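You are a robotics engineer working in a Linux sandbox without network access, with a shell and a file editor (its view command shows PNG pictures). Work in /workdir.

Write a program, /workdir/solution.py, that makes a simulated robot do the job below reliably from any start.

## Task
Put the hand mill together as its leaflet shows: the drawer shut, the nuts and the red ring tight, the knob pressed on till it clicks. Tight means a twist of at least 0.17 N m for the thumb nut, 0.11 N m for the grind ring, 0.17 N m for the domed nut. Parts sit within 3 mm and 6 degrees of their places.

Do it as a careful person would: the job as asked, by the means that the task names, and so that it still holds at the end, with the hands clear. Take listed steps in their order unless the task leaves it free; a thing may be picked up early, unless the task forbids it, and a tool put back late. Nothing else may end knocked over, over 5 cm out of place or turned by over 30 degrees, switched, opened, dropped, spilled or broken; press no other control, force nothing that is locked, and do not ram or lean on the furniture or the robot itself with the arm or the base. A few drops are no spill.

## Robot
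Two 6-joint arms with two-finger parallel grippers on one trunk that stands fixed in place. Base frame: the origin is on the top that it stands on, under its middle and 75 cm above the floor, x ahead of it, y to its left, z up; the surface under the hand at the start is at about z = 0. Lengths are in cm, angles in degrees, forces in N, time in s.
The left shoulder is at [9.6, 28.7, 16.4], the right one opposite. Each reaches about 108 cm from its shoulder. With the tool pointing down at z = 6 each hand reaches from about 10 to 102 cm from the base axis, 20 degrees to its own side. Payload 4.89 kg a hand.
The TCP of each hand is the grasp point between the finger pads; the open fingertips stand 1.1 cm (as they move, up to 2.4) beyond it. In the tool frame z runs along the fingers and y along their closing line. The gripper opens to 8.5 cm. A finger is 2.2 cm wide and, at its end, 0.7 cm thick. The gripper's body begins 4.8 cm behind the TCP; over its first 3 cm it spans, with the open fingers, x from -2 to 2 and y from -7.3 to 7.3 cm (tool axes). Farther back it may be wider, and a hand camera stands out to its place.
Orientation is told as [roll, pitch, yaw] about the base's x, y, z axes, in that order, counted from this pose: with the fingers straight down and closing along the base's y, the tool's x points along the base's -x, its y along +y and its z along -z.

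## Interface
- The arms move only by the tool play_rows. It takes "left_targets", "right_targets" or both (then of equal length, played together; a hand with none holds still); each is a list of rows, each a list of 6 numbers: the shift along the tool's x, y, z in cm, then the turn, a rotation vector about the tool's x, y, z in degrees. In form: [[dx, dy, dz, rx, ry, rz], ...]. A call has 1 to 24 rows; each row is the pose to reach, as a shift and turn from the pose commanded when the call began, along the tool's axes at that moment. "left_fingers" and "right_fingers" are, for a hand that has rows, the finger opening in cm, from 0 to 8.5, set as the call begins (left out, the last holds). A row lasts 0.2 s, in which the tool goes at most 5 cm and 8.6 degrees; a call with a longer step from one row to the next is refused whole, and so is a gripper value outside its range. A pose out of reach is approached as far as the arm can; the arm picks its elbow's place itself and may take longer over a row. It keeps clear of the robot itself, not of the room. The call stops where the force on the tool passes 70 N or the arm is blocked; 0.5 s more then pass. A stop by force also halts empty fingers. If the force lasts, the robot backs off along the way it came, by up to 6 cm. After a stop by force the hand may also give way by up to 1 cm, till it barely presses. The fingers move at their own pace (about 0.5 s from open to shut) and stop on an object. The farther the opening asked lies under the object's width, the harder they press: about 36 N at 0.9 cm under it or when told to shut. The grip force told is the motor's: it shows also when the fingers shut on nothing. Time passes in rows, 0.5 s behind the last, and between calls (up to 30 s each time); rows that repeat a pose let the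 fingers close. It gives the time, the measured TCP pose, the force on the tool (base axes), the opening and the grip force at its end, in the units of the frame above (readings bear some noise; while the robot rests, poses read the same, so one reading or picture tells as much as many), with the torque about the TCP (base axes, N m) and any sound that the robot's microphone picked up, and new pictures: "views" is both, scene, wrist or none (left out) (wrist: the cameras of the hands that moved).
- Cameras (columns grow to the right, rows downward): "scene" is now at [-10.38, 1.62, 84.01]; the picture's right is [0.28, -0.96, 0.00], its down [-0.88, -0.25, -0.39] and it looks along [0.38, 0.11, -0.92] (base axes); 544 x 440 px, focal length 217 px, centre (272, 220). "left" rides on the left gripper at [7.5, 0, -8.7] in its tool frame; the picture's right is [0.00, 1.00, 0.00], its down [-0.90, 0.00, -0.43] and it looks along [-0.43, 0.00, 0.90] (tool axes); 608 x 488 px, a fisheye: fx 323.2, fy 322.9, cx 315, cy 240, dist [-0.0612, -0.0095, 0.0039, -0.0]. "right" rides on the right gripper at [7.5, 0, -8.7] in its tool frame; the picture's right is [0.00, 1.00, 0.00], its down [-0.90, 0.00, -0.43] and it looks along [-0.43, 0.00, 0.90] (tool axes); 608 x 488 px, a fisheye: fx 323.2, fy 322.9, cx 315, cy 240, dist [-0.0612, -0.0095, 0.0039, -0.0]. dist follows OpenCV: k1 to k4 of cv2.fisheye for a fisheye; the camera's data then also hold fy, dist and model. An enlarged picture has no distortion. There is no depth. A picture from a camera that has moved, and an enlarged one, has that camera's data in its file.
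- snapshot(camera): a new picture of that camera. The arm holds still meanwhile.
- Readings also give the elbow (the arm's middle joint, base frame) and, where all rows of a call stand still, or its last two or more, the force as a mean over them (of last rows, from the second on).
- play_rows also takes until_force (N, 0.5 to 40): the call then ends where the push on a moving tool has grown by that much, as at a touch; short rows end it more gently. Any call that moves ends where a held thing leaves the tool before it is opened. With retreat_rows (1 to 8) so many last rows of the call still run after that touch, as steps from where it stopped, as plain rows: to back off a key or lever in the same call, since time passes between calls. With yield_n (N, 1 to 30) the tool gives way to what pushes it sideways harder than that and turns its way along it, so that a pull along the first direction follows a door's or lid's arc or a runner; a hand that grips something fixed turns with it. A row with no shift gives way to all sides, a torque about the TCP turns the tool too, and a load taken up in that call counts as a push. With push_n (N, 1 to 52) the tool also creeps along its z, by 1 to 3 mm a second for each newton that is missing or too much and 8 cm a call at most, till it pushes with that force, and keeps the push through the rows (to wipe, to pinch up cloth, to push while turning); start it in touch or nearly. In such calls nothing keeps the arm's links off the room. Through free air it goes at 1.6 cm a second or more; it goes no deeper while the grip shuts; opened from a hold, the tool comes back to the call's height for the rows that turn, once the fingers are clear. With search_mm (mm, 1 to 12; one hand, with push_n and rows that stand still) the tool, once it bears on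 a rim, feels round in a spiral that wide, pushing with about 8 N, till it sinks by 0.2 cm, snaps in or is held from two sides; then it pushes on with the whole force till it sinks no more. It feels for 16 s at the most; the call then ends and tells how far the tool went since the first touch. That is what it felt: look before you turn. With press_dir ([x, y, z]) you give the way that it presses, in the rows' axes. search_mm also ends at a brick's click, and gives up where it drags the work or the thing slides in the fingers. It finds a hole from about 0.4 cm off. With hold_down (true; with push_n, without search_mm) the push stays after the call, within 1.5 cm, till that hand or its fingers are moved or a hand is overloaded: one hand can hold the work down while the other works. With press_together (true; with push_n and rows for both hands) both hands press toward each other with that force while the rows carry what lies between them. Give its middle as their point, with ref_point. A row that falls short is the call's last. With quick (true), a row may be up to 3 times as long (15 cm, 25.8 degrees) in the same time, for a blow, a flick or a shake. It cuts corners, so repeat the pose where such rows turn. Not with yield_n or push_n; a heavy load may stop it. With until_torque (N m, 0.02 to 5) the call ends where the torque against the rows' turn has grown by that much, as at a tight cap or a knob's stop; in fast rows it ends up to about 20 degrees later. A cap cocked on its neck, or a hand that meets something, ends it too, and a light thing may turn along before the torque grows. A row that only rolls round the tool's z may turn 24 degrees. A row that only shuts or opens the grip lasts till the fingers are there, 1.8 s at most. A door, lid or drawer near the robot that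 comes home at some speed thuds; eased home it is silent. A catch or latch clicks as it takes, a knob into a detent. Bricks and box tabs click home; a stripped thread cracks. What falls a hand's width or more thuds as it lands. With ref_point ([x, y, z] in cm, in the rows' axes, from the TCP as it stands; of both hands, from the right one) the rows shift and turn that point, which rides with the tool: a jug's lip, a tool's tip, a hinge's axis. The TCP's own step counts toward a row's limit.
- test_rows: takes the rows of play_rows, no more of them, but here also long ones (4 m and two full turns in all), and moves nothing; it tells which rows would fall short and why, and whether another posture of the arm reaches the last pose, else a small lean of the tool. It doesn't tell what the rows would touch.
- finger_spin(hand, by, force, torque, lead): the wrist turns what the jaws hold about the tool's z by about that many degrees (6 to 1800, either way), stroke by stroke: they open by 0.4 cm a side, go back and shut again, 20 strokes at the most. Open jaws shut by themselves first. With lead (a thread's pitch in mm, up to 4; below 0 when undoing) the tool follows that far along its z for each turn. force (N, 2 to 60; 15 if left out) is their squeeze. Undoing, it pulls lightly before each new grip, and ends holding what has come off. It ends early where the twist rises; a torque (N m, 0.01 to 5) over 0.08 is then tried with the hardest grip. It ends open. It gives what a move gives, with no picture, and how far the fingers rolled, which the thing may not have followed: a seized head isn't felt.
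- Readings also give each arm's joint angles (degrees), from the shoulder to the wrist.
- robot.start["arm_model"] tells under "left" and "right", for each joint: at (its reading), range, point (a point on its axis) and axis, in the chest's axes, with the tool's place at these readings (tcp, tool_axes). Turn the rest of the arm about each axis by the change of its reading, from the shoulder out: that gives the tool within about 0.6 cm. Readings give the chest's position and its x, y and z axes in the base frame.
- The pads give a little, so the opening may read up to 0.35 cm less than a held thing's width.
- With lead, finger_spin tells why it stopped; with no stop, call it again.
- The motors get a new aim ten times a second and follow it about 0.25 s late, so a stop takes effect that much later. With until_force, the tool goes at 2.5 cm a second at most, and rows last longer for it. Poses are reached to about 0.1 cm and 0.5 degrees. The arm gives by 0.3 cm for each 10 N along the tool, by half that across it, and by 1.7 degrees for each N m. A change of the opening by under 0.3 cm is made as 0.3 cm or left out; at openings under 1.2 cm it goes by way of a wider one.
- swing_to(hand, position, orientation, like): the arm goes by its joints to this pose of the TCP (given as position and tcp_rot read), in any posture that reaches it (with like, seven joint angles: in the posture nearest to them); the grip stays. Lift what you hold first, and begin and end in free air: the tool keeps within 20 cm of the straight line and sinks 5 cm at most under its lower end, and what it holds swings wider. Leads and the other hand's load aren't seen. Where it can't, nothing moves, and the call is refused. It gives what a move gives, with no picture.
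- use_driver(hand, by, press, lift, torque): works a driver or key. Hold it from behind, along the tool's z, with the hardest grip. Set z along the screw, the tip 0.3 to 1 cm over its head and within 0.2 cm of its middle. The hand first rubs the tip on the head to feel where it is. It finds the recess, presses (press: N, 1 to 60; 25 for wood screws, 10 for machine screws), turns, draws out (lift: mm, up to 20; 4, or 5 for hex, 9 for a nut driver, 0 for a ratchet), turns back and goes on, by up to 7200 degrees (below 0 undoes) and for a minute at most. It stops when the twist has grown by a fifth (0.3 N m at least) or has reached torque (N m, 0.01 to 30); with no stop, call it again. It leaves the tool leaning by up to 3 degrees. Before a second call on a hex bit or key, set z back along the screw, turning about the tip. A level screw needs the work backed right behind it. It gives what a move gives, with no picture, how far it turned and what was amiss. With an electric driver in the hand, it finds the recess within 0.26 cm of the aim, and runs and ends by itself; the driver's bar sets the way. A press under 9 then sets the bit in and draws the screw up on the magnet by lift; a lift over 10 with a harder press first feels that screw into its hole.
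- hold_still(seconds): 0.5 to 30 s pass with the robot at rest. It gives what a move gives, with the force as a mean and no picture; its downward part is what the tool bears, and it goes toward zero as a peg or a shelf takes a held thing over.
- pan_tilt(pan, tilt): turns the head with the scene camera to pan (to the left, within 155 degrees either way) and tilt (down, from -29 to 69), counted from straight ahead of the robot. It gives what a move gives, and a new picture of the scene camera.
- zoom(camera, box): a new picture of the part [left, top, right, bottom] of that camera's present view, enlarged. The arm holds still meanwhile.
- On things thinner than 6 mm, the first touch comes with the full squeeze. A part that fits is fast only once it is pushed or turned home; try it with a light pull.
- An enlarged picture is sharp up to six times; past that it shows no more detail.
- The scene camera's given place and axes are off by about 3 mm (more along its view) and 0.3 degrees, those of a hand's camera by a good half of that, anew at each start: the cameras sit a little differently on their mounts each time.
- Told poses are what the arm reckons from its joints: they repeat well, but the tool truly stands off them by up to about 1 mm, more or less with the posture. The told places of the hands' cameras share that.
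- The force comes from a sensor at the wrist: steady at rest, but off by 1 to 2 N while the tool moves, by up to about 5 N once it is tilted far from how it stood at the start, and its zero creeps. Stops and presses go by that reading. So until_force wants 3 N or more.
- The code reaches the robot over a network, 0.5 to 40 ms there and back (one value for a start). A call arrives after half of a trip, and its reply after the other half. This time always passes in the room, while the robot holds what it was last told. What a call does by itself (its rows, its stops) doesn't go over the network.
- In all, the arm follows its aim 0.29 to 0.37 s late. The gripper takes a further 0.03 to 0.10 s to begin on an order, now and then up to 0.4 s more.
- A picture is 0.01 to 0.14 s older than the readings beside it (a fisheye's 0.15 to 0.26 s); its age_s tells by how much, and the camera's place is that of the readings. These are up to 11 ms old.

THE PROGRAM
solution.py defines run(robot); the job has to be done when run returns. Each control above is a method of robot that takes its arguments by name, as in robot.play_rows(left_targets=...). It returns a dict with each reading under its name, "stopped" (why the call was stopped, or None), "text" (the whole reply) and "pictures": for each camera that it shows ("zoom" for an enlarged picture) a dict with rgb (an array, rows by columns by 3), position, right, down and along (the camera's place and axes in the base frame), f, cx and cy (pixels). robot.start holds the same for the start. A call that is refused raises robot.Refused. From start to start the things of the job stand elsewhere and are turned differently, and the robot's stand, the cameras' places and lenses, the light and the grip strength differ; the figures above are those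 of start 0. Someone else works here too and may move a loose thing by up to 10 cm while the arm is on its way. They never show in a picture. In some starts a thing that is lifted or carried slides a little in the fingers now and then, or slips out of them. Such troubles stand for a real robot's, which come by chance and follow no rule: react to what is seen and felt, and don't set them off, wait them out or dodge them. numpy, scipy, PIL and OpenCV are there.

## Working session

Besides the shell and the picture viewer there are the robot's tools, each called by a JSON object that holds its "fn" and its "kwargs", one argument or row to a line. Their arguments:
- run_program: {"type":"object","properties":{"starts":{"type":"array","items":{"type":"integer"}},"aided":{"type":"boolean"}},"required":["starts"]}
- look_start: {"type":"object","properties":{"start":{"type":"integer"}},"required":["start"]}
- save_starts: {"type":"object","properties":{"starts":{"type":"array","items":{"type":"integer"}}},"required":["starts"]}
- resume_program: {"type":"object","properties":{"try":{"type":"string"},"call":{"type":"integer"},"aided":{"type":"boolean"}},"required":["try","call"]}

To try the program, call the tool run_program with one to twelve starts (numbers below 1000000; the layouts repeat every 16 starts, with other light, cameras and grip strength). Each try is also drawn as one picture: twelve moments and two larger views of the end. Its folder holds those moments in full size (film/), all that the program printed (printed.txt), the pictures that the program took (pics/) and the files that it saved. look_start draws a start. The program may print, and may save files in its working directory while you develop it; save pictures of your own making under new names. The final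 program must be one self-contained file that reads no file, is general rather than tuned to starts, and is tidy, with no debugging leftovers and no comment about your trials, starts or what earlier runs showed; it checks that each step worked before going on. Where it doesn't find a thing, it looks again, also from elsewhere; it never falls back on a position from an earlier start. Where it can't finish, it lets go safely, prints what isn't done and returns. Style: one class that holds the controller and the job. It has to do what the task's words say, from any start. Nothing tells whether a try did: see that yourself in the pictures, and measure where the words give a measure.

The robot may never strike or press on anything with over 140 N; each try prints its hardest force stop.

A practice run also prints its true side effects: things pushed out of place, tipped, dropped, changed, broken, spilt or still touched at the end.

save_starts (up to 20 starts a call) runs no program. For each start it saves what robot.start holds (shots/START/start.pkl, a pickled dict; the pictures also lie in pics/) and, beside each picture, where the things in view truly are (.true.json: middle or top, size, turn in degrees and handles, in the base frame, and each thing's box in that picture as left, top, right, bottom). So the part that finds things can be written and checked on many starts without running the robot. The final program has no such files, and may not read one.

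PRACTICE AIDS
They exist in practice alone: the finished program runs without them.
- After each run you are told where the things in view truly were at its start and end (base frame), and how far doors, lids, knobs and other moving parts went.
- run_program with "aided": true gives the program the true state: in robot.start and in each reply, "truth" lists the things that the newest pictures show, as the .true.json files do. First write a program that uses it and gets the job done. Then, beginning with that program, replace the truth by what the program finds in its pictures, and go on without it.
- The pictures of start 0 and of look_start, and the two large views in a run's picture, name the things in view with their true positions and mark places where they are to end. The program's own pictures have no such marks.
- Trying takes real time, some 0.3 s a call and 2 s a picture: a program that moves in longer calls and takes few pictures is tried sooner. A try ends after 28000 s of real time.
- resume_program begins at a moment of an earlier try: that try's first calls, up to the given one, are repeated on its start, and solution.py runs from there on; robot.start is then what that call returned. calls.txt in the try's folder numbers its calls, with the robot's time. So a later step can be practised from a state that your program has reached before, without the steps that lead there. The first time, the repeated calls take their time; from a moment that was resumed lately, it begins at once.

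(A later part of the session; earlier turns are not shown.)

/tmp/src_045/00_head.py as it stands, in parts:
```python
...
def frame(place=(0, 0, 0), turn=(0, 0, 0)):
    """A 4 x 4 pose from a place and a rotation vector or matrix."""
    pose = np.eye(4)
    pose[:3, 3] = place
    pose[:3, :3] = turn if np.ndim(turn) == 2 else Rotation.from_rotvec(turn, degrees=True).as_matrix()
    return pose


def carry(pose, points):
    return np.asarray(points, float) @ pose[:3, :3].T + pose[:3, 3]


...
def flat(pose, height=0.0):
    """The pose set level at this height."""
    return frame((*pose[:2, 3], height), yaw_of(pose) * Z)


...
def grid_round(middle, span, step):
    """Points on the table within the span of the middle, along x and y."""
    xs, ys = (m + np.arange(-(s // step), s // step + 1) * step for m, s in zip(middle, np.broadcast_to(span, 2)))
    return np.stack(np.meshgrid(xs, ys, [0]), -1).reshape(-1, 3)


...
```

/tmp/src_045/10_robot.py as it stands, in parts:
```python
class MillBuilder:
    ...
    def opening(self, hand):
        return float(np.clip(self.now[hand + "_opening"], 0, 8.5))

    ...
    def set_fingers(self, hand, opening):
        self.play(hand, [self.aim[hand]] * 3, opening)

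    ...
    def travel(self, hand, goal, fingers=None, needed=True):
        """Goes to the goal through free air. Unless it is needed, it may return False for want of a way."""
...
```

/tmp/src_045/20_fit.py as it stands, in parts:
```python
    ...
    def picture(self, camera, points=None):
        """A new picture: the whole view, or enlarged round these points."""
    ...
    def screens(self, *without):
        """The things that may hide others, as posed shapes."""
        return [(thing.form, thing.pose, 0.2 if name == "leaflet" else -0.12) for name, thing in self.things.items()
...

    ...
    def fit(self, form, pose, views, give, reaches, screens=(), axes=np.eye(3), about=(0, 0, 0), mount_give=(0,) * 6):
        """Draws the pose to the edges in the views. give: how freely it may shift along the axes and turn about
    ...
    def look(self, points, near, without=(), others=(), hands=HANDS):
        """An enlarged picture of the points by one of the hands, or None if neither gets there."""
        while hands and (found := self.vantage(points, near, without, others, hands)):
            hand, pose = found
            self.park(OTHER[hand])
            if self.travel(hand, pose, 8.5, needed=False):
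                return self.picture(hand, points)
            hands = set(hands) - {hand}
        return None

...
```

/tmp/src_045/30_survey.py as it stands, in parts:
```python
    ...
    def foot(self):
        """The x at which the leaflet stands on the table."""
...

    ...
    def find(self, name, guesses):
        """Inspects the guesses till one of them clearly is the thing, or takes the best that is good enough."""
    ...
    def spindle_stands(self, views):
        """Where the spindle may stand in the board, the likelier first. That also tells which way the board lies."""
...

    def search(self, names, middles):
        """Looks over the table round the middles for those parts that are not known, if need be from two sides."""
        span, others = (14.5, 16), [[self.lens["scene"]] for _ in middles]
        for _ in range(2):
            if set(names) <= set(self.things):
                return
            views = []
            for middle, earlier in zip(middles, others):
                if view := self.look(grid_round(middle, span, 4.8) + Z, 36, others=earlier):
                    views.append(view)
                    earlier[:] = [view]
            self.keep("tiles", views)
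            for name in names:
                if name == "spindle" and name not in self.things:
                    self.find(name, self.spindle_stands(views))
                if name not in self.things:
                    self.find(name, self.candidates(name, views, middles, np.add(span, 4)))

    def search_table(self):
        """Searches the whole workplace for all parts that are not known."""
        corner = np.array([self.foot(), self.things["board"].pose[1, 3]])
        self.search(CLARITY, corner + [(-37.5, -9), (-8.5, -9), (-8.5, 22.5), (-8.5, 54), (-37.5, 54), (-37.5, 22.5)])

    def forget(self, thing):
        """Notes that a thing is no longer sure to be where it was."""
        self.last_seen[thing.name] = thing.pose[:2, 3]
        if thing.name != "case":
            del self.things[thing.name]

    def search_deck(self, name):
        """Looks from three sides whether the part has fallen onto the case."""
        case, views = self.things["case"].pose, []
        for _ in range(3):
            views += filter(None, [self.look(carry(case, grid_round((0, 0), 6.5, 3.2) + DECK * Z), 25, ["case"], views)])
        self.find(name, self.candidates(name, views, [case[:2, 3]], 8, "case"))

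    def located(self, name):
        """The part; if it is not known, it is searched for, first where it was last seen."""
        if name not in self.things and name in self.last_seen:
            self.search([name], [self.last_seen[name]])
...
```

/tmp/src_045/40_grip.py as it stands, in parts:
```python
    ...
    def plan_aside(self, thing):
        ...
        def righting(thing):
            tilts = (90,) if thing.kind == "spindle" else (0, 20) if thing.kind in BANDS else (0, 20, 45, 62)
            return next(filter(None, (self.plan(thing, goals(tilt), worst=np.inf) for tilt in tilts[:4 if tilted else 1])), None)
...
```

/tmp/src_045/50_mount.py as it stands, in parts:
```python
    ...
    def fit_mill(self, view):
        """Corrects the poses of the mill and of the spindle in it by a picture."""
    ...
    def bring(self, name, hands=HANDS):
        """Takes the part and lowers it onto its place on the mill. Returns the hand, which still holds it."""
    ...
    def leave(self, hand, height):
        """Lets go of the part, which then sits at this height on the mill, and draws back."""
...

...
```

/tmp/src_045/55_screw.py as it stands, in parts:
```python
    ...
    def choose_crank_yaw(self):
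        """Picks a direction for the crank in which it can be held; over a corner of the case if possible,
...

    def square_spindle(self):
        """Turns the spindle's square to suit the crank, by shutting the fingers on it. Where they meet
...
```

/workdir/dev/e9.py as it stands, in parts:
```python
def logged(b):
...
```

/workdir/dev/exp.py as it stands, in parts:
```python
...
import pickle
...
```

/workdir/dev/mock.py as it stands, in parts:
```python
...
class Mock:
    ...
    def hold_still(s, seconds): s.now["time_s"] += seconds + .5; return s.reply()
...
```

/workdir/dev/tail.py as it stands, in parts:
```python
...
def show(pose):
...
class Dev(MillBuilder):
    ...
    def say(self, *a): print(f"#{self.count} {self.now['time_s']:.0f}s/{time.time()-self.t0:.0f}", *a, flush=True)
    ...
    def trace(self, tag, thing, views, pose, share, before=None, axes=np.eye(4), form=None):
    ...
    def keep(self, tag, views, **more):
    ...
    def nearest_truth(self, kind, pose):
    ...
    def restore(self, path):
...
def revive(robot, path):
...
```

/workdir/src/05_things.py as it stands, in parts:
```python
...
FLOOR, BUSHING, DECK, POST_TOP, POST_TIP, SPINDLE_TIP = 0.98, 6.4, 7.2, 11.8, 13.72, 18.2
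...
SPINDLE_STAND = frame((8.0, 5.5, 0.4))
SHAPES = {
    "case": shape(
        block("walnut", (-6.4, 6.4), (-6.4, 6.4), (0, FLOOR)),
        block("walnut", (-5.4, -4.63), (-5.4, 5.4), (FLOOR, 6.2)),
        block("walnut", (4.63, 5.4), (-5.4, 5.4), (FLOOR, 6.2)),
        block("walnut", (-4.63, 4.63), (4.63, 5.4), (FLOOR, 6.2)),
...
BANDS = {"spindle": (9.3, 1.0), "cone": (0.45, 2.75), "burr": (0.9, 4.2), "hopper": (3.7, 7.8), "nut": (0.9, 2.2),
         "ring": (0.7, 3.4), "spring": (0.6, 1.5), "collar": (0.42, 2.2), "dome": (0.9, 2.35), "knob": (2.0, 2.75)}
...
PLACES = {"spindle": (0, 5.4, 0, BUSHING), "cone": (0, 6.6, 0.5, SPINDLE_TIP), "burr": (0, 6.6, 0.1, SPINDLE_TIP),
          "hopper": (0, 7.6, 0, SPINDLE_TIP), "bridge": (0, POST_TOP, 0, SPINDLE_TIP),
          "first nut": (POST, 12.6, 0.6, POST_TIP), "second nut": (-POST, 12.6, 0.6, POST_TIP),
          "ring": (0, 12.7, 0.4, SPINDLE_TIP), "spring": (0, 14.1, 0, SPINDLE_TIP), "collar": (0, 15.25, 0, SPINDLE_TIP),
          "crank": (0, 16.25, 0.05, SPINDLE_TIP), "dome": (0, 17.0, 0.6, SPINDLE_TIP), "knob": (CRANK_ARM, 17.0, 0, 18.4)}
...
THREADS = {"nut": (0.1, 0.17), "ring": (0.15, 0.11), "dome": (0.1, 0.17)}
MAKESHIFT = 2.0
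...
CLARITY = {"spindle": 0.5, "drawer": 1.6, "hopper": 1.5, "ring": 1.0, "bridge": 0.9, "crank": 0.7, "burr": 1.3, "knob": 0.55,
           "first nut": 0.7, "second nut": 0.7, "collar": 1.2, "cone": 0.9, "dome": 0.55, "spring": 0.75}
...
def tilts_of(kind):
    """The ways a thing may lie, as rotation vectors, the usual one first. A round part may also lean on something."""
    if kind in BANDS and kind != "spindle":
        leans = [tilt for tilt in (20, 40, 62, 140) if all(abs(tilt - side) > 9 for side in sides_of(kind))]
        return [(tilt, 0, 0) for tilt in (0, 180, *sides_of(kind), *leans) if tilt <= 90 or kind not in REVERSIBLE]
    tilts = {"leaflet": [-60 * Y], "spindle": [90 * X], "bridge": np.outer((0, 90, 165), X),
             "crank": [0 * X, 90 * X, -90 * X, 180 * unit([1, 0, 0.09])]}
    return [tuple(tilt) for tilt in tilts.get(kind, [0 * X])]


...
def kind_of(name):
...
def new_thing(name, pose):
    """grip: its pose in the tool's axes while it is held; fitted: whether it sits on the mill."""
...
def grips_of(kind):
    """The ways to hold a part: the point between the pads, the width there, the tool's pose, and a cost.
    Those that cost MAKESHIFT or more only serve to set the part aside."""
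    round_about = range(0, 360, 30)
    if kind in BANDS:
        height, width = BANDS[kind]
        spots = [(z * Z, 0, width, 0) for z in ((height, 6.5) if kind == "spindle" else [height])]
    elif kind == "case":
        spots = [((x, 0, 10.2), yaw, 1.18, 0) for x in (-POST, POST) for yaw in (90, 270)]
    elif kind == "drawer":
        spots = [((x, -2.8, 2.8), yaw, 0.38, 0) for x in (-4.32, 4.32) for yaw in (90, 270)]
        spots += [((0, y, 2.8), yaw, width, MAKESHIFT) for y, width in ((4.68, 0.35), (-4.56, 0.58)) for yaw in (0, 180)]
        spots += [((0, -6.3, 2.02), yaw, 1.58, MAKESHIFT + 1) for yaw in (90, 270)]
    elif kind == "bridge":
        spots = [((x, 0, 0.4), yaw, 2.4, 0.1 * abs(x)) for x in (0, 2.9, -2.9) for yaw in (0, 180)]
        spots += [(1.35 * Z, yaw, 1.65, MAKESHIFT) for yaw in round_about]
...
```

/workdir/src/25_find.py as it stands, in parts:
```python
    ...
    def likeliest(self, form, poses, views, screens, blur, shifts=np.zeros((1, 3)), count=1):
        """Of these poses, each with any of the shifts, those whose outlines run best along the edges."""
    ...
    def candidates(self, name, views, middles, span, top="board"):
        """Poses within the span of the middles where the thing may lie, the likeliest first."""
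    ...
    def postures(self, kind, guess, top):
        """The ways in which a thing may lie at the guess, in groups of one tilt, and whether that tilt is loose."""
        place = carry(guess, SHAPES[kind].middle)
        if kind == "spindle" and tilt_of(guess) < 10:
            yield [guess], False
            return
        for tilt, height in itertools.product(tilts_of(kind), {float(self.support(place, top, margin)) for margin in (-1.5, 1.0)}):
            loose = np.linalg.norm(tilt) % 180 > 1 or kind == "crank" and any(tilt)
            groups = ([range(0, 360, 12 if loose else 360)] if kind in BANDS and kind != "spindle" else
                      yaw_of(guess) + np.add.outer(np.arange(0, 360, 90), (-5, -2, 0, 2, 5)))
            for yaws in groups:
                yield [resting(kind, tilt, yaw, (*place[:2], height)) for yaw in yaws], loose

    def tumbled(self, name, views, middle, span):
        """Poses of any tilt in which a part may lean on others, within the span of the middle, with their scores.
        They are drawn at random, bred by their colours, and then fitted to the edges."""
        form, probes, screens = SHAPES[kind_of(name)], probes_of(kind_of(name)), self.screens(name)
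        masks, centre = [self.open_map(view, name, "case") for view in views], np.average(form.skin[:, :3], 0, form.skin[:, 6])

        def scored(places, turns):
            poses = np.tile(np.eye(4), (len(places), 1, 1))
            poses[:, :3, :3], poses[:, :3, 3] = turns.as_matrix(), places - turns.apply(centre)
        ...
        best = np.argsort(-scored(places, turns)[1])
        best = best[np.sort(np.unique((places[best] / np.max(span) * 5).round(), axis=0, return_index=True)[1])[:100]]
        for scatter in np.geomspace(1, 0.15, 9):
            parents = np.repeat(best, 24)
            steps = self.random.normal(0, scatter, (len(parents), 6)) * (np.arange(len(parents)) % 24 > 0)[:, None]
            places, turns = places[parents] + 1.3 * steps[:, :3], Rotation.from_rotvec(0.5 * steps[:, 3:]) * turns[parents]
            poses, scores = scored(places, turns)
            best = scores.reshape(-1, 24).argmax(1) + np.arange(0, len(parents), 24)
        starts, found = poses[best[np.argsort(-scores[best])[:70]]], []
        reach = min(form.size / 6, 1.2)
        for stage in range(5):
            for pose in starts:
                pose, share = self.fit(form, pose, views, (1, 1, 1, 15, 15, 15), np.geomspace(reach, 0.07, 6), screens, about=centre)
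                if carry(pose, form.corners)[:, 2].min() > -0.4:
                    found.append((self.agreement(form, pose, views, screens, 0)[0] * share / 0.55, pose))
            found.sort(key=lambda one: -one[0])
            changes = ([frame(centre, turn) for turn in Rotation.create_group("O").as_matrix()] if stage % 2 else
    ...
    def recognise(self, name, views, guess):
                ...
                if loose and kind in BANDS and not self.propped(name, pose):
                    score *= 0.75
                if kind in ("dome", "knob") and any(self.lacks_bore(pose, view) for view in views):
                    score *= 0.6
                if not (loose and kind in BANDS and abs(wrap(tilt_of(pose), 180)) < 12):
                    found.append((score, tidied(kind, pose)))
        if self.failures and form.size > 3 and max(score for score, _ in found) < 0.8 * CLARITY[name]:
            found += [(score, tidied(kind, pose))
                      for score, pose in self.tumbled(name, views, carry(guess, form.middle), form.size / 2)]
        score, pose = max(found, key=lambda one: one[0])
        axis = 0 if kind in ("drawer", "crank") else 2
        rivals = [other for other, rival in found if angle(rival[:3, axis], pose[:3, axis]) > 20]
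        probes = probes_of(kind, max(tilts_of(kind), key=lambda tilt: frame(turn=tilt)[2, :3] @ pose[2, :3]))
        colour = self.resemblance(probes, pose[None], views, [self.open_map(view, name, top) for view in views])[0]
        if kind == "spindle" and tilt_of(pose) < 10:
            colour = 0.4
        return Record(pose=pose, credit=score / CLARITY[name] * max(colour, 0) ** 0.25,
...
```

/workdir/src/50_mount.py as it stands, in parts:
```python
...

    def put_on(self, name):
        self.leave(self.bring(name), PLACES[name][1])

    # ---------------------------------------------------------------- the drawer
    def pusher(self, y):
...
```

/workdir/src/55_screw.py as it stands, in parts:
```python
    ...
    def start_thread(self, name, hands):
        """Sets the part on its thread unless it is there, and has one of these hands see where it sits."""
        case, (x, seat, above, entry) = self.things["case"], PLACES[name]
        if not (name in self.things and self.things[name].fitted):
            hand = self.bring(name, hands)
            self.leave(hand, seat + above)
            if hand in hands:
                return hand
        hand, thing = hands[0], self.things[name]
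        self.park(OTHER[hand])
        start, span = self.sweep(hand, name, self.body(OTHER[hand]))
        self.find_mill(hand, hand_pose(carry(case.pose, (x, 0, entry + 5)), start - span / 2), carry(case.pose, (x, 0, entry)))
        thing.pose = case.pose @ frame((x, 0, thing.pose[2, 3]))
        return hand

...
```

```bash
cd /workdir && cat src/60_job.py dev/tail.py dev/e8.py dev/e9.py dev/final.py dev/build.sh
```

```text
    # ---------------------------------------------------------------- a place for the mill
    def blockers(self, poses):
        """For each loose part: whether it is in the way of the case at these poses, or of the drawer's lane."""
        moved, blockers = np.abs(poses - self.things["case"].pose).max((1, 2)) > 0, {}
        for name in filter(self.things.__contains__, CLARITY):
            thing = self.things[name]
            beside, before = bay_gaps(poses, carry(thing.pose, load_balls(thing.kind)[:, :3])).min(-1)
            blockers[name] = moved & (beside < 1.3) | (before < 1.0) & (name != "drawer")
        return blockers

    def case_spots(self):
        """Poses in which the case could be worked on, the handiest first; as a rule that is where it stands."""
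        case = self.things["case"].pose
        poses = np.array([case, *(frame(place, (yaw_of(case) + yaw) * Z)
                                  for place in self.work_places(1.5) for yaw in range(0, 360, 15))])
        fixed = self.standing(["case", *CLARITY])
        beside, before = np.hstack([bay_gaps(part, fixed).min(-1) for part in np.array_split(poses, 50)])
        changes = np.linalg.norm((poses - case)[:, :2, [0, 3]], axis=1) @ (0.8, 1 / 30)
        costs = (np.linalg.norm(poses[:, :2, 3] - (36, 8), axis=1) / 6 + changes + sum(self.blockers(poses).values())
                 - np.minimum(beside, 4) / 4 - np.minimum(before, 3) / 4)
        costs[0], beside[0] = -np.inf, np.inf
        shoulders = np.linalg.norm(poses[:, None, :2, 3] - BASES[:, :2], axis=-1).min(1)
        costs[(beside < 1.3) | (before < 0.7) | (shoulders < 26)] = np.inf
        while costs.min() < np.inf:
            best = costs.argmin()
            yield poses[best] if best else case
            costs[np.abs(poses - poses[best])[:, :2, [0, 3]].max(1) @ (8, 1) < 4.5] = np.inf

    def imagine(self, thing, plan):
        """Supposes that the plan, if there is one, has been carried out."""
        if plan:
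            thing.pose = plan.put @ inverse(plan.grip.pose)
        return plan

    def hitches(self):
        """Goes through the job in thought, and names each step for which there would be no room."""
        if not (self.pushing_hand() and self.choose_crank_yaw()):
            yield from ("drawer", "dome")
        for name in filter(self.things.__contains__, ["drawer", *PLACES]):
            thing, planner = self.things[name], self.plan_drawer if name == "drawer" else self.plan_seat
            if not (planner(thing) or self.imagine(thing, self.plan_aside(thing)) and (tilt_of(thing.pose) > 5 or planner(thing))):
                yield name
            thing.pose = self.bay @ (DRAWER_SHUT if name == "drawer" else self.seats(name)[0])
            if thing.kind in THREADS and not self.screwing_hands(name):
                yield name

    def rehearse(self, pose, most):
        """The moves that clear the way and bring the case to the pose, and how many hitches would remain."""
        real, self.things = self.things, {name: Record(**vars(thing)) for name, thing in self.things.items()}
        self.bay, case = pose, self.things["case"]
        moves = [(name, self.imagine(self.things[name], self.plan_aside(self.things[name])))
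                 for name, blocks in self.blockers(pose[None]).items() if blocks[0]]
        if pose is not case.pose:
            moves.append(("case", self.imagine(case, self.plan(case, pose[None], 0))))
        hitches = list(itertools.islice(self.hitches(), most)) if all(plan for _, plan in moves) else [None] * most
        self.say("spot", show(pose), [(name, bool(plan)) for name, plan in moves], hitches[:3])
        self.things, self.bay = real, None
        return moves, len(hitches)

    def make_room(self):
        """Finds a place for the mill with room for every step, and moves what has to be moved for that."""
        for name in ("drawer", *self.last_seen):
            self.located(name)
        best, fewest = None, 4
        for pose in itertools.islice(self.case_spots(), 14):
            moves, hitches = self.rehearse(pose, fewest)
            if hitches < fewest:
                best, fewest = moves, hitches
            if not fewest:
                break
        if best is None:
            raise RuntimeError("there is no room to work on the mill")
        for name, plan in best:
            self.shift(self.things[name], plan)
        self.bay = self.things["case"].pose
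        if best:
            self.search_table()

    def regain_mill(self):
        """Finds the mill again after it has been moved."""
        views, case = self.overview(15, 66), self.things["case"]
        mill = {name: self.things.pop(name) for name, thing in list(self.things.items()) if thing.fitted}
        poses = self.candidates("case", views, [self.last_seen.pop("case")], 14)
        self.things.update(mill)
        for pose in poses[:1]:
            self.move_case(frame(pose[:3, 3], (yaw_of(case.pose) + wrap(yaw_of(pose) - yaw_of(case.pose), 90)) * Z))

    # ---------------------------------------------------------------- the job
    def recover(self):
        """Backs both hands out of the work, and sets down what they still hold."""
        for hand in HANDS:
            thing, self.aim[hand] = self.load[hand], self.tool(hand)
            if thing:
                self.set_fingers(hand, 0)
            if thing and not self.holds(hand):
                self.let_go(hand)
                self.forget(thing)
            elif not thing and self.way_out[hand] is not None:
                self.set_fingers(hand, self.opening(hand) + 0.8)
            self.back_out(hand)
        for hand, thing in self.load.items():
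            if thing:
                self.set_down(hand, thing.home)
                self.forget(thing)
        if "case" in self.last_seen:
            self.regain_mill()

    def attempt(self, step, *arguments):
        """Does a step, recovering from what goes wrong and trying again. Returns the last trouble if it never works."""
        trouble = None
        for self.failures in range(7):
            try:
                if trouble:
                    self.recover()
                step(*arguments)
                return None
            except (RuntimeError, self.robot.Refused) as error:
                trouble = error
                print(f"trying again: {trouble}")
        return trouble

    def build(self):
        steps = [("find the workplace", self.find_workplace), ("find the parts", self.search_table),
                 ("make room", self.make_room), ("put the drawer in", self.insert_drawer), ("shut the drawer", self.shut_drawer),
                 *((f"put the {name} in", self.put_on, name) for name in ("spindle", "cone", "burr", "hopper", "bridge")),
                 *((f"screw the {name} tight", self.fasten, name) for name in ("first nut", "second nut", "ring")),
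                 *((f"put the {name} on", self.put_on, name) for name in ("spring", "collar")),
                 ("put the crank on", self.fit_crank), ("screw the domed nut tight", self.fasten_dome),
                 ("press the knob on", self.press_knob), ("set the crank along the bridge", self.turn_crank),
                 ("see that the drawer is shut", self.shut_drawer)]
        for number, (_, *step) in enumerate(steps):
            if self.skip(number, steps[number][0]): continue
            if trouble := self.attempt(*step):
                print(f"Stopped because {trouble}. Not done: {'; '.join(step[0] for step in steps[number:])}.")
                self.attempt(self.recover)
                break
        else:
            print("The hand mill is put together.")
        for hand in HANDS:
            self.attempt(self.park, hand)


# ======================= development only
import sys, os, pickle, json, time, traceback
sys.path.insert(0, "/workdir/dev")
np.set_printoptions(suppress=True, linewidth=200, precision=2)
KIND = {"mill case": "case", "grounds drawer": "drawer", "mill spindle": "spindle", "cone burr": "cone", "ring burr": "burr", "bean hopper": "hopper", "bearing bridge": "bridge", "mill spring": "spring", "mill crank": "crank", "thumb nut": "nut", "grind ring": "ring", "domed nut": "dome", "crank knob": "knob", "spring collar": "collar", "mill parts board": "board"}
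def truth_pose(t):
    k = KIND[t["name"]]; yaw = t["yaw"]
    p = frame(turn=yaw * Z); p[:3, 3] = np.array(t["centre"]) - p[:3, :3] @ SHAPES[k].middle
    p[2, 3] = t["foot_top_z"][0]
    return p
def show(pose):
    return f"[{pose[0,3]:.2f} {pose[1,3]:.2f} {pose[2,3]:.2f} y{yaw_of(pose):.1f} t{angle(pose[:3,2],Z):.1f}]"
class Dev(MillBuilder):
    count = 0; shots = 0; t0 = time.time()
    def call(self, control, **a):
        r = MillBuilder.call(self, control, **a); self.count += 1
        if "truth" in r and r.get("pictures"): self.truth = r["truth"]
        if r["stopped"] and "as was asked" not in r["stopped"]: print("  STOP", self.count, control, r["stopped"][:200])
        for l in r["text"].splitlines():
            if l.startswith("heard") or "out of reach" in l or "short" in l: print("  NOTE", self.count, l[:200])
        return r
    def say(self, *a): print(f"#{self.count} {self.now['time_s']:.0f}s/{time.time()-self.t0:.0f}", *a, flush=True)
    def brief(self, h, tag=""):
        r = self.now
        extra = [l for l in r["text"].split("\n") if not l.startswith(("left_", "right_", "chest", "head", "time_s")) and "joints allow" not in l]
        self.say(tag, r[h + "_position"], r[h + "_tcp_rot"], "F", r[h + "_ft_force"], "T", r[h + "_ft_torque"], "o", r[h + "_opening"], r[h + "_grasp_force"], *extra)
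    def draw(self, view, items, tag):
        im = (255 * np.clip(view.rgb / 255 * 1.2, 0, 1) ** .8).astype(np.uint8)
        for form, pose, screens in items:
            P, _ = self.outline(form, pose, view, screens)
            for u, v in project(view, P) - .5: cv2.circle(im, (int(u * 16), int(v * 16)), 18, (0, 255, 0), -1, cv2.LINE_AA, 4)
        self.shots += 1; os.makedirs("dbg", exist_ok=True)
        cv2.imwrite(f"dbg/{self.shots:03d}_{self.count}_{tag.replace(' ', '_')}.jpg", im[:, :, ::-1])
    def trace(self, tag, thing, views, pose, share, before=None, axes=np.eye(4), form=None):
        before = thing.pose if before is None else before
        self.say(tag, thing.name, show(pose), f"share {share:.2f} moved", (pose[:3, 3] - before[:3, 3]) @ axes[:3, :3], turn_of(pose @ inverse(before)) @ axes[:3, :3], self.nearest_truth(thing.kind, pose))
        for v in views: self.draw(v, [(form or thing.form, pose, self.screens(thing.name))], tag + " " + thing.name)
        self.keep(tag + " " + thing.name, views, name=thing.name, pose=pose, before=before, truth=getattr(self, "truth", None))
    def tell(self, *names, camera="scene"):
        self.call("snapshot", camera=camera)
        for t in self.truth:
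            if KIND.get(t["name"]) in names: print("     truth", KIND[t["name"]], t["centre"], t["yaw"], t["tilt"], t["foot_top_z"])
    def seed(self, start):
        T = json.load(open(f"/workdir/dev/truth/{start % 16}.json")); walls = []
        for t in T:
            k = KIND.get(t["name"])
            if k:
                n = k if k != "nut" else "second nut" if "first nut" in self.things else "first nut"
                self.things[n] = new_thing(n, truth_pose(t))
            if t["name"] == "hand mill leaflet": self.things["leaflet"] = new_thing("leaflet", resting("leaflet", tilts_of("leaflet")[0], t["yaw"] + 90, (t["centre"][0] - 2.0, t["centre"][1], 0)))
        self.fence()
    def keep(self, tag, views, **more):
        self.shots += 1; os.makedirs("dbg", exist_ok=True)
        if KEEP: pickle.dump(dict(tag=tag, views=[Record(**{**vars(v), "layers": {}}) for v in views], things={n: t.pose for n, t in self.things.items() if t.grip is None}, **more), open(f"dbg/{self.shots:03d}_{tag.replace(' ', '_')}.pkl", "wb"))
    def nearest_truth(self, kind, pose):
        c = carry(pose, SHAPES[kind].middle); T = [t for t in getattr(self, "truth", []) if KIND.get(t["name"]) == kind]
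        if not T: return ""
        t = min(T, key=lambda t: np.linalg.norm(t["centre"] - c)); return f"| true err {np.array(t['centre']) - c} yaw {t['yaw']:.0f} tilt {t['tilt']}"
    def judge(self, name, views, guess, f):
        self.say("judge", name, len(views), views[0].camera[0], show(f.pose), f"score {f.score:.2f} lead {f.lead:.2f} colour {f.colour:.2f}", self.nearest_truth(kind_of(name), f.pose))
        for v in views[-2 if len(views) == 2 else -1:]: self.draw(v, [(SHAPES[kind_of(name)], f.pose, self.screens(name))], "judge " + name)
        self.keep("judge " + name, views, name=name, guess=guess, found=f, truth=getattr(self, "truth", None))
    first = 0; last = 99
    def skip(self, number, what):
        if not self.first <= number <= self.last: return True
        self.save(str(number)); self.say("STEP", number, what)
    def save(self, tag):
        state = {k: v for k, v in self.__dict__.items() if k not in ("robot", "now", "truth", "first", "last", "t0")}; state["lens"] = {k: Record(**{**vars(v), "layers": {}}) for k, v in self.lens.items()}
        pickle.dump(state, open(f"state_{tag}.pkl", "wb"))
    def restore(self, path):
        self.__dict__.update(pickle.load(open("/workdir/runs/" + path, "rb")))
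        for t in self.things.values(): t.form = SHAPES[t.kind]
        for h in HANDS: self.aim[h] = between(self.tool(h), self.aim[h], 1.0) if gap(self.tool(h), self.aim[h])[0] < .15 else self.tool(h)
def revive(robot, path):
    if "pictures" not in robot.start or len(robot.start["pictures"]) < 3: robot.start["pictures"] = {}
    if "left_position" not in robot.start: robot.start.update(robot.hold_still(seconds=0.5)); robot.start["pictures"] = {}
    b = Dev(robot); b.restore(path); return b
def which(robot):
    T = [t for t in robot.start["truth"] if t["name"] in KIND]
    for s in range(16):
        U = json.load(open(f"/workdir/dev/truth/{s}.json"))
        if all(any(u["name"] == t["name"] and np.abs(np.subtract(u["centre"], t["centre"])).max() < .35 for u in U) for t in T): return s
KEEP = True
class Stress(Dev):
    """opens the fingers on purpose in the first travel, to exercise the recovery"""
    doom = None; rate = 0.4; dropped = None
    def take(self, thing, plan):
        if self.dropped is None:
            self.dropped = set(); self.dice = np.random.default_rng(int(abs(self.lens["scene"].f[0]) * 1000))
        Dev.take(self, thing, plan)
        if thing.name != "case" and thing.name not in self.dropped and self.dice.random() < self.rate:
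            self.dropped.add(thing.name); self.doom = self.dice.integers(2, 20)
    def play(self, hand, poses, fingers=None, **options):
        if self.doom and self.load[hand] and len(poses) > 5:
            k, self.doom = min(self.doom, len(poses) - 3), None
            Dev.play(self, hand, poses[:k], fingers)
            self.say("DROP", self.load[hand].name, k, len(poses), show(self.tool(hand) @ self.load[hand].grip))
            Dev.play(self, hand, poses[k:k + 3], self.opening(hand) + 0.9)
            self.set_fingers(hand, 0)
            return "dropped on purpose"
        return Dev.play(self, hand, poses, fingers, **options)
def logged(b):
    out, sys.stdout = sys.stdout, open("log.txt", "w")
    try: b.build()
    except Exception: traceback.print_exc(file=sys.stdout)
    b.say("END"); sys.stdout.close(); sys.stdout = out
    print("".join(l[:110].rstrip() + "\n" for l in open("log.txt") if l.startswith(("trying", "Stopped", "The hand", "Traceback")) or "Error" in l)[-900:])
def run(robot): logged(Dev(robot))
def logged(b):
    out, sys.stdout = sys.stdout, open("log.txt", "w")
    try: b.build()
    except Exception: traceback.print_exc(file=sys.stdout)
    b.say("END"); sys.stdout.close(); sys.stdout = out
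    print("".join(l[:110].rstrip() + "\n" for l in open("log.txt") if l.startswith(("trying", "Stopped", "The hand", "Traceback")) or "Error" in l)[-900:])
def run(robot): logged(Stress(robot))
"""builds the final solution.py"""
import glob,re,ast
text="".join(open(f).read() for f in sorted(glob.glob('/workdir/src/[0-8]*.py')))
rows=[r for r in text.splitlines() if not re.search(r"self\.(trace|say|brief|judge|keep|skip)\(|# dev$",r)]
text="\n".join(rows).rstrip()+"\n\n\ndef run(robot):\n    MillBuilder(robot).build()\n"
ast.parse(text)
open('/workdir/solution.py','w').write(text)
print(len(text.splitlines()),"lines; longest",max(map(len,text.splitlines())), "over 120:",sum(len(r)>120 for r in text.splitlines()))
#!/bin/bash
# dev/build.sh exp.py : development build with the given run script
cd /workdir; cat src/[0-8]*.py dev/tail.py $1 > solution.py; python -c "import ast;ast.parse(open('solution.py').read())"
```

```bash
cd /workdir && cat dev/seat.py dev/off.py dev/two.sh dev/ed.py dev/tum2.py; ls runs | tail -30
```

```text
"""is a part seen on its seat? positives and negatives from the mill views"""
exec(open('/workdir/dev/off.py').read())
b.say=lambda *a:None
rows={}
for d in sorted(glob.glob('/workdir/runs/044_start*'))[int(sys.argv[1])::2]:
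    for f in sorted(glob.glob(d+'/dbg/*mill_case.pkl')):
        D=pickle.load(open(f,'rb')); V=D['views']
        b.things={n:new_thing(n,p) for n,p in D['things'].items()}; b.crank_yaw=0
        on=[n for n in PLACES if n in b.things and b.things[n].pose[2,3]>5]
        for n in on+['case']: b.things[n].fitted=True
        b.move_case(D['pose'])
        nxt=list(PLACES)[len(on)] if len(on)<13 else None
        for name,pos in [(on[-1] if on else None,True),(nxt,False)]:
            if name is None or name in('crank','knob'): continue
            form=SHAPES[kind_of(name)]; x,seat,above,_=PLACES[name]; start=b.things['case'].pose@frame((x,0,seat)); screens=b.screens(name)
            for v in V: v.held={k:(Record(**vars(h[0])),h[1],h[2]) for k,h in v.held.items()}
            if len(b.outline(form,start,V[0],screens)[0])<25: continue
            shifts=np.vstack([grid_round((0,0),.21,.07)+z*Z for z in np.arange(-.1,above+.15,.1)])
            p,=b.likeliest(form,[start],V,screens,.03,shifts)
            p,share=b.fit(form,p,V,(.05,.05,.05,1,1,0),(.08,.06),screens)
            sc=b.agreement(form,p,V,screens,0)[0]/CLARITY[name]
            P=probes_of(kind_of(name)); pts=carry(p,P.points[P.on]); v=V[0]
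            seen=b.in_sight(v,pts,[*screens,(form,p,-.015),*v.held.values()])
            u=(project(v,pts[seen])/2).astype(int); col=b.paint_maps(v)[P.paints[P.on][seen],u[:,1],u[:,0]].mean() if seen.any() else 0
            rows.setdefault((kind_of(name),pos),[]).append((share,sc,col))
pickle.dump(rows,open(f'/tmp/seat{sys.argv[1]}.pkl','wb'))
"""offline access to the program's code"""
import glob,sys; sys.path.insert(0,'/workdir/dev')
exec("".join(open(f).read() for f in sorted(glob.glob('/workdir/src/[0-8]*.py')))+open('/workdir/dev/tail.py').read())
from sheet import sheet
def blank(cls=None):
    b=object.__new__(cls or Dev); b.things={}; b.load=dict.fromkeys(HANDS); b.walls=np.zeros((0,3)); b.mount={c:np.eye(4) for c in (*HANDS,'scene')}; b.now={"time_s":0}; b.failures=0; b.random=np.random.default_rng(0); return b
b=blank()
def drawn(view,items,gain=1.25,r=18):
    im=(255*np.clip(view.rgb/255*gain,0,1)**.8).astype(np.uint8)
    for form,pose in items:
        for u,v in project(view,b.outline(form,pose,view)[0])-.5: cv2.circle(im,(int(u*16),int(v*16)),r,(0,255,0),-1,cv2.LINE_AA,4)
    return im
#!/bin/bash
export OMP_NUM_THREADS=1 OPENBLAS_NUM_THREADS=1; cd /workdir; f=$1; shift; python $f 0 "$@" > /tmp/o0 2>&1 & python $f 1 "$@" > /tmp/o1 2>&1; wait; cat /tmp/o0 /tmp/o1
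def sub(path, old, new, count=1):
    path='/workdir/'+path; s=open(path).read(); assert s.count(old)>=1,(path,old); open(path,'w').write(s.replace(old,new,count))
def cut(path, start, end, new):
    path='/workdir/'+path; s=open(path).read(); a=s.index(start); b=s.index(end,a) if end else len(s); open(path,'w').write(s[:a]+new+s[b:])
"""tumbled() on close views: true and junk"""
exec(open('/workdir/dev/off.py').read())
b.say=lambda *a:None; b.failures=1
CASES=[('044_start88','drawer'),('045_start101','drawer'),('045_start99','drawer'),('045_start102','hopper'),('045_start105','bridge'),('045_start106','spindle')]
for run,name in CASES[int(sys.argv[1])::2]:
    form=SHAPES[name]; rows={True:[],False:[]}
    for f in sorted(glob.glob(f'/workdir/runs/{run}/dbg/*judge_{name}.pkl'))[1:]:
        d=pickle.load(open(f,'rb')); t=[t for t in d['truth'] if KIND.get(t['name'])==name]
        near=bool(t) and np.linalg.norm((carry(d['guess'],form.middle)-t[0]['centre'])[:2])<4
        if len(rows[near])>=(4 if near else 6): continue
        b.things={n:new_thing(n,p) for n,p in d['things'].items()}; V=d['views']
        F=b.tumbled(name,V,np.array(t[0]['centre'])+b.random.normal(0,1,3) if near else carry(d['guess'],form.middle),form.size/2)
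        if not F: continue
        s,p=F[0]; share=b.fit(form,p,V,(.01,)*6,(.07,),b.screens(name))[1]
        col=b.resemblance(probes_of(name),p[None],V,[b.open_map(v,name,'case') for v in V])[0]
        ok=near and np.linalg.norm(carry(p,form.middle)-t[0]['centre'])<.6
        rows[near].append(f"{'*' if ok else ''}{s/CLARITY[name]:.2f}/{share:.2f}/{col:.2f}")
    print(run,name,'near',*rows[True],'junk',*rows[False],flush=True)
040_start77
040_start78
041_start78
042_start69
043_start80
043_start88
044_start82
044_start83
044_start84
044_start85
044_start87
044_start88
044_start89
044_start90
044_start91
044_start92
044_start94
044_start95
045_start100
045_start101
045_start102
045_start103
045_start105
045_start106
045_start109
045_start111
045_start96
045_start97
045_start98
045_start99
```

```bash
cd /workdir && cat > /tmp/p1.py <<'EOF'
import sys; sys.path.insert(0,'/workdir/dev'); from ed import *
# B
sub('src/05_things.py','''    if kind in BANDS:
        height, width = BANDS[kind]
        spots = [(z * Z, 0, width, 0) for z in ((height, 6.5) if kind == "spindle" else [height])]
''','''    if kind == "spindle":
        spots = [(z * Z, 0, 1.0, cost) for z, cost in ((9.3, 0), (6.5, 0), (4.3, MAKESHIFT), (2.4, MAKESHIFT))]
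    elif kind in BANDS:
        spots = [(BANDS[kind][0] * Z, 0, BANDS[kind][1], 0)]
''')
# E
sub('src/05_things.py','"spindle": [90 * X]','"spindle": [91.8 * X]')
sub('src/25_find.py','''            loose = np.linalg.norm(tilt) % 180 > 1 or kind == "crank" and any(tilt)
''','''            loose = any(tilt) if kind == "crank" else kind != "spindle" and np.linalg.norm(tilt) % 180 > 1
''')
sub('src/40_grip.py','tilts = (90,) if thing.kind == "spindle"','tilts = (91.8,) if thing.kind == "spindle"')
# seeds for tumbled
sub('src/25_find.py','def tumbled(self, name, views, middle, span):','def tumbled(self, name, views, middle, span, *hints):')
sub('src/25_find.py','starts, found = poses[best[np.argsort(-scores[best])[:70]]], []','starts, found = [*hints, *poses[best[np.argsort(-scores[best])[:70]]]], []')
sub('src/25_find.py','self.tumbled(name, views, carry(guess, form.middle), form.size / 2)]','self.tumbled(name, views, carry(guess, form.middle), form.size / 2, guess)]')
# A, C
cut('src/30_survey.py','    def search(self, names, middles):','    def forget(','''    def search_table(self):
        """Searches the whole workplace for all parts that are not known, if need be from two sides."""
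        corner, span = np.array([self.foot(), self.things["board"].pose[1, 3]]), (14.5, 16)
        middles = corner + [(-37.5, -9), (-8.5, -9), (-8.5, 22.5), (-8.5, 54), (-37.5, 54), (-37.5, 22.5)]
        others = [[self.lens["scene"]] for _ in middles]
        for _ in range(2):
            if set(CLARITY) <= set(self.things):
                return
            views = []
            for middle, earlier in zip(middles, others):
                if view := self.look(grid_round(middle, span, 4.8) + Z, 36, others=earlier):
                    views.append(view)
                    earlier[:] = [view]
            self.keep("tiles", views)
            if "spindle" not in self.things:
                self.find("spindle", self.spindle_stands(views))
            for name in CLARITY:
                if name not in self.things:
                    self.find(name, self.candidates(name, views, middles, np.add(span, 4)))

''')
cut('src/30_survey.py','    def search_deck(self, name):',None,'''    def look_round(self, points, near, without=()):
        """Pictures of the points from three sides."""
        views = []
        for _ in range(3):
            views += filter(None, [self.look(points, near, without, views)])
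        return views

    def search_seat(self, name, place):
        """Looks whether the part is in its stand still, or has fallen into its place on the mill."""
        stand = self.things["board"].pose @ SPINDLE_STAND
        if name == "spindle" and np.linalg.norm(stand[:2, 3] - place) < 2:
            self.find(name, [stand])
        if name in PLACES and np.linalg.norm((self.things["case"].pose @ self.seats(name)[0])[:2, 3] - place) < 4:
            self.sits(name, 0.52)

    def search_round(self, name, place):
        """Searches round the place, where a large part may also have come to lean on others."""
        views = self.look_round(grid_round(place, 14.5, 4.8) + Z, 36)
        self.keep("round " + name, views, name=name, middle=place, truth=getattr(self, "truth", None))
        guesses = self.candidates(name, views, [place], 18.5)
        if SHAPES[kind_of(name)].size > 3:
            for score, pose in self.tumbled(name, views, (*place, 7), (14, 14, 7))[:1]:
                self.say("tumbled", name, show(pose), score / CLARITY[name], self.nearest_truth(kind_of(name), pose))
                guesses.insert(0 if score > 0.45 * CLARITY[name] else 2, pose)
        self.find(name, guesses)

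    def search_deck(self, name, place):
        """Looks whether the part has fallen onto the case, if that is near the place."""
        case = self.things["case"].pose
        if np.linalg.norm(case[:2, 3] - place) < 25:
            views = self.look_round(carry(case, grid_round((0, 0), 6.5, 3.2) + DECK * Z), 25, ["case"])
            self.find(name, self.candidates(name, views, [case[:2, 3]], 8, "case"))

    def located(self, name):
        """The part; if it is not known, it is searched for, first where it was last seen."""
        for search in (self.search_seat, self.search_round, self.search_deck):
            if name not in self.things and name in self.last_seen:
                search(name, self.last_seen[name])
        if name not in self.things:
            self.search_table()
        if name not in self.things:
            raise RuntimeError(f"the {name} is nowhere to be seen")
        return self.things[name]

''')
# D
cut('src/50_mount.py','    def put_on(self, name):','    # ---------------------------------------------------------------- the drawer','''    def sits(self, name, least):
        """Looks from up to three sides whether at least this share of the part's edges shows at its place
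        on the mill, and notes the part there if so. The crank may droop and swing a little."""
        case, form, views = self.things["case"], SHAPES[kind_of(name)], []
        seat, above = self.seats(name)[0], PLACES[name][2]
        swings = itertools.product(range(-8, 9, 2), (0, 4, 8, 12)) if name == "crank" else [(0, 0)]
        seats = [seat @ frame(turn=yaw * Z) @ frame(turn=droop * Y) for yaw, droop in swings]
        shifts = np.vstack([grid_round((0, 0), 0.25, 0.06) + up * Z for up in np.arange(-0.1 - above, 0.25, 0.1)])
        while len(views) < 3 and (view := self.look(carry(case.pose @ seat, form.corners), 22 + form.size, [name], views)):
            views.append(view)
            self.fit_mill(self.picture(view.camera, carry(case.pose, case.form.corners)))
            pose, = self.likeliest(form, case.pose @ seats, [view], self.screens(name), 0.03, shifts)
            pose, share = self.fit(form, pose, [view], (0.05, 0.05, 0.05, 1, 1, 0), (0.08, 0.06), self.screens(name))
            self.trace("sits", new_thing(name, case.pose @ seat), [view], pose, share)
            if share > least:
                height = PLACES[name][1] + above * (kind_of(name) in THREADS)
                self.things.setdefault(name, new_thing(name, flat(pose, height))).fitted = True
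                return True
        return False

    def put_on(self, name):
        """Puts the part on the mill unless it is there, and sees that it stays."""
        if not self.located(name).fitted:
            self.leave(self.bring(name), PLACES[name][1])
            if not self.sits(name, 0.42):
                self.forget(self.things[name])
                raise RuntimeError(f"the {name} has not stayed in its place")

''')
sub('src/55_screw.py','''        if not (name in self.things and self.things[name].fitted):
''','''        if not self.located(name).fitted:
''')
sub('src/55_screw.py','''        self.choose_crank_yaw()
        self.say("crank yaw", self.crank_yaw)
        self.square_spindle()
        self.put_on("crank")
''','''        if not self.located("crank").fitted:
            self.choose_crank_yaw()
            self.say("crank yaw", self.crank_yaw)
            self.square_spindle()
            self.put_on("crank")
''')
EOF
python /tmp/p1.py && dev/build.sh dev/e8.py && echo ok; cat dev/log.sh dev/why.sh; grep -n "last_seen" src/*.py; ls runs/045_start106 runs/045_start106/dbg | grep -v jpg | tail -30
```

```text
ok
#!/bin/bash
# dev/log.sh RUN PATTERN_FROM N : compact log
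f=$(ls -d /workdir/runs/$1*)/log.txt
grep -v "stroke\| press \| tip " $f | sed -E 's/ +/ /g; s/moved \[[^]]*\] \[[^]]*\] //; s/true err //; s/; the commanded pose.*//; s/play_rows stopped in //; s/\[ /[/g; s/ \]/]/g' | grep -A ${3:-40} -m1 -- "${2:-.}" | cut -c1-${4:-170}
#!/bin/bash
# dev/why.sh RUN BEFORE [MAX] [AFTER]: context of the troubles
f=$(ls -d /workdir/runs/$1*)/log.txt
grep -v "stroke\| press \| tip \| candidates " $f | sed -E 's/ +/ /g; s/true err //; s/; the commanded pose.*//; s/play_rows stopped in //; s/\[ /[/g; s/ \]/]/g; s/ [0-9]+s\/[0-9]+ / /; s/stopped in row ([0-9]+) \([a-z]+ hand\): the force on the tool changed by as much as was asked/touch\1/' | grep -B ${2:-5} -A ${4:-0} -m ${3:-20} "^trying" | cut -c1-${5:-200}
src/10_robot.py:13:        self.things, self.last_seen = {}, {}
src/30_survey.py:107:        self.last_seen[thing.name] = thing.pose[:2, 3]
src/30_survey.py:147:            if name not in self.things and name in self.last_seen:
src/30_survey.py:148:                search(name, self.last_seen[name])
src/60_job.py:63:        for name in ("drawer", *self.last_seen):
src/60_job.py:84:        poses = self.candidates("case", views, [self.last_seen.pop("case")], 14)
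src/60_job.py:106:        if "case" in self.last_seen:
085_mill_case.pkl
087_drawer_gap_drawer.pkl
089_mill_case.pkl
091_drawer_gap_drawer.pkl
093_last_look_spindle.pkl
095_in_hand_spindle.pkl
096_tiles.pkl
099_judge_spindle.pkl
102_judge_spindle.pkl
103_tiles.pkl
106_judge_spindle.pkl
109_judge_spindle.pkl
111_judge_spindle.pkl
113_judge_spindle.pkl
116_judge_spindle.pkl
119_judge_spindle.pkl
122_judge_spindle.pkl
123_tiles.pkl
126_judge_spindle.pkl
129_judge_spindle.pkl
131_judge_spindle.pkl
132_tiles.pkl
135_judge_spindle.pkl
138_judge_spindle.pkl
139_tiles.pkl
142_judge_spindle.pkl
145_judge_spindle.pkl
146_tiles.pkl
149_judge_spindle.pkl
152_judge_spindle.pkl
```

```bash
cd /workdir && cat > /tmp/p2.py <<'EOF'
import sys; sys.path.insert(0,'/workdir/dev'); from ed import *
sub('src/20_fit.py','''            if self.travel(hand, pose, 8.5, needed=False):
                return self.picture(hand, points)
''','''            if self.travel(hand, pose, needed=False):
                if self.opening(hand) < 8:
                    self.set_fingers(hand, 8.5)
                return self.picture(hand, points)
''')
sub('dev/tail.py','def revive(robot, path):','def revive(robot, path, cls=None):')
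sub('dev/tail.py','b = Dev(robot); b.restore(path)','b = (cls or Dev)(robot); b.restore(path)')
EOF
python /tmp/p2.py; for s in 98:6 99:3 101:3 102:8 105:5 106:5; do echo $s $(grep "STEP ${s#*:} " runs/045_start${s%:*}/log.txt); done; head -3 runs/045_start99/calls.txt | cut -c1-200; sed -n 140,147p runs/045_start99/calls.txt | cut -c1-150
```

```text
98:6 #206 570s/833 STEP 6 put the cone in
99:3 #137 419s/785 STEP 3 put the drawer in
101:3 #154 467s/799 STEP 3 put the drawer in
102:8 #258 682s/1073 STEP 8 put the hopper in
105:5 #170 501s/935 STEP 5 put the spindle in
106:5 #152 432s/686 STEP 5 put the spindle in
1 1.9 s play_rows
2 4.9 s play_rows
3 6.1 s pan_tilt
140 451.9 s zoom
141 453.2 s play_rows
142 455.7 s play_rows
143 457.2 s play_rows
144 459.7 s play_rows
145 459.8 s zoom
146 462.6 s play_rows
147 464.5 s play_rows
```

```bash
cd /workdir && for s in 98:206 99:137 101:154 102:258 105:170 106:152; do sed -n ${s#*:}p runs/045_start${s%:*}/calls.txt; done
cat > dev/e11.py <<'EOF'
CASES = [("045_start98", 6, 206), ("045_start99", 3, 137), ("045_start101", 3, 154), ("045_start102", 8, 258), ("045_start105", 5, 170), ("045_start106", 5, 152)]
def run(robot):
    def when(c): return float(open(f"/workdir/runs/{c[0]}/calls.txt").read().splitlines()[c[2] - 1].split()[1])
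    if "time_s" not in robot.start: robot.start.update(robot.hold_still(seconds=0.5)); robot.start["pictures"] = {}
    c = min(CASES, key=lambda c: abs(when(c) - robot.start["time_s"])); print(c)
    b = revive(robot, f"{c[0]}/state_{c[1]}.pkl", Stress); b.first = c[1]; b.last = c[1] + 1
    logged(b)
EOF
dev/build.sh dev/e11.py
```

```text
206 569.6 s play_rows
137 418.8 s zoom
154 467.4 s zoom
258 681.6 s play_rows
170 501.6 s zoom
152 431.6 s zoom
```

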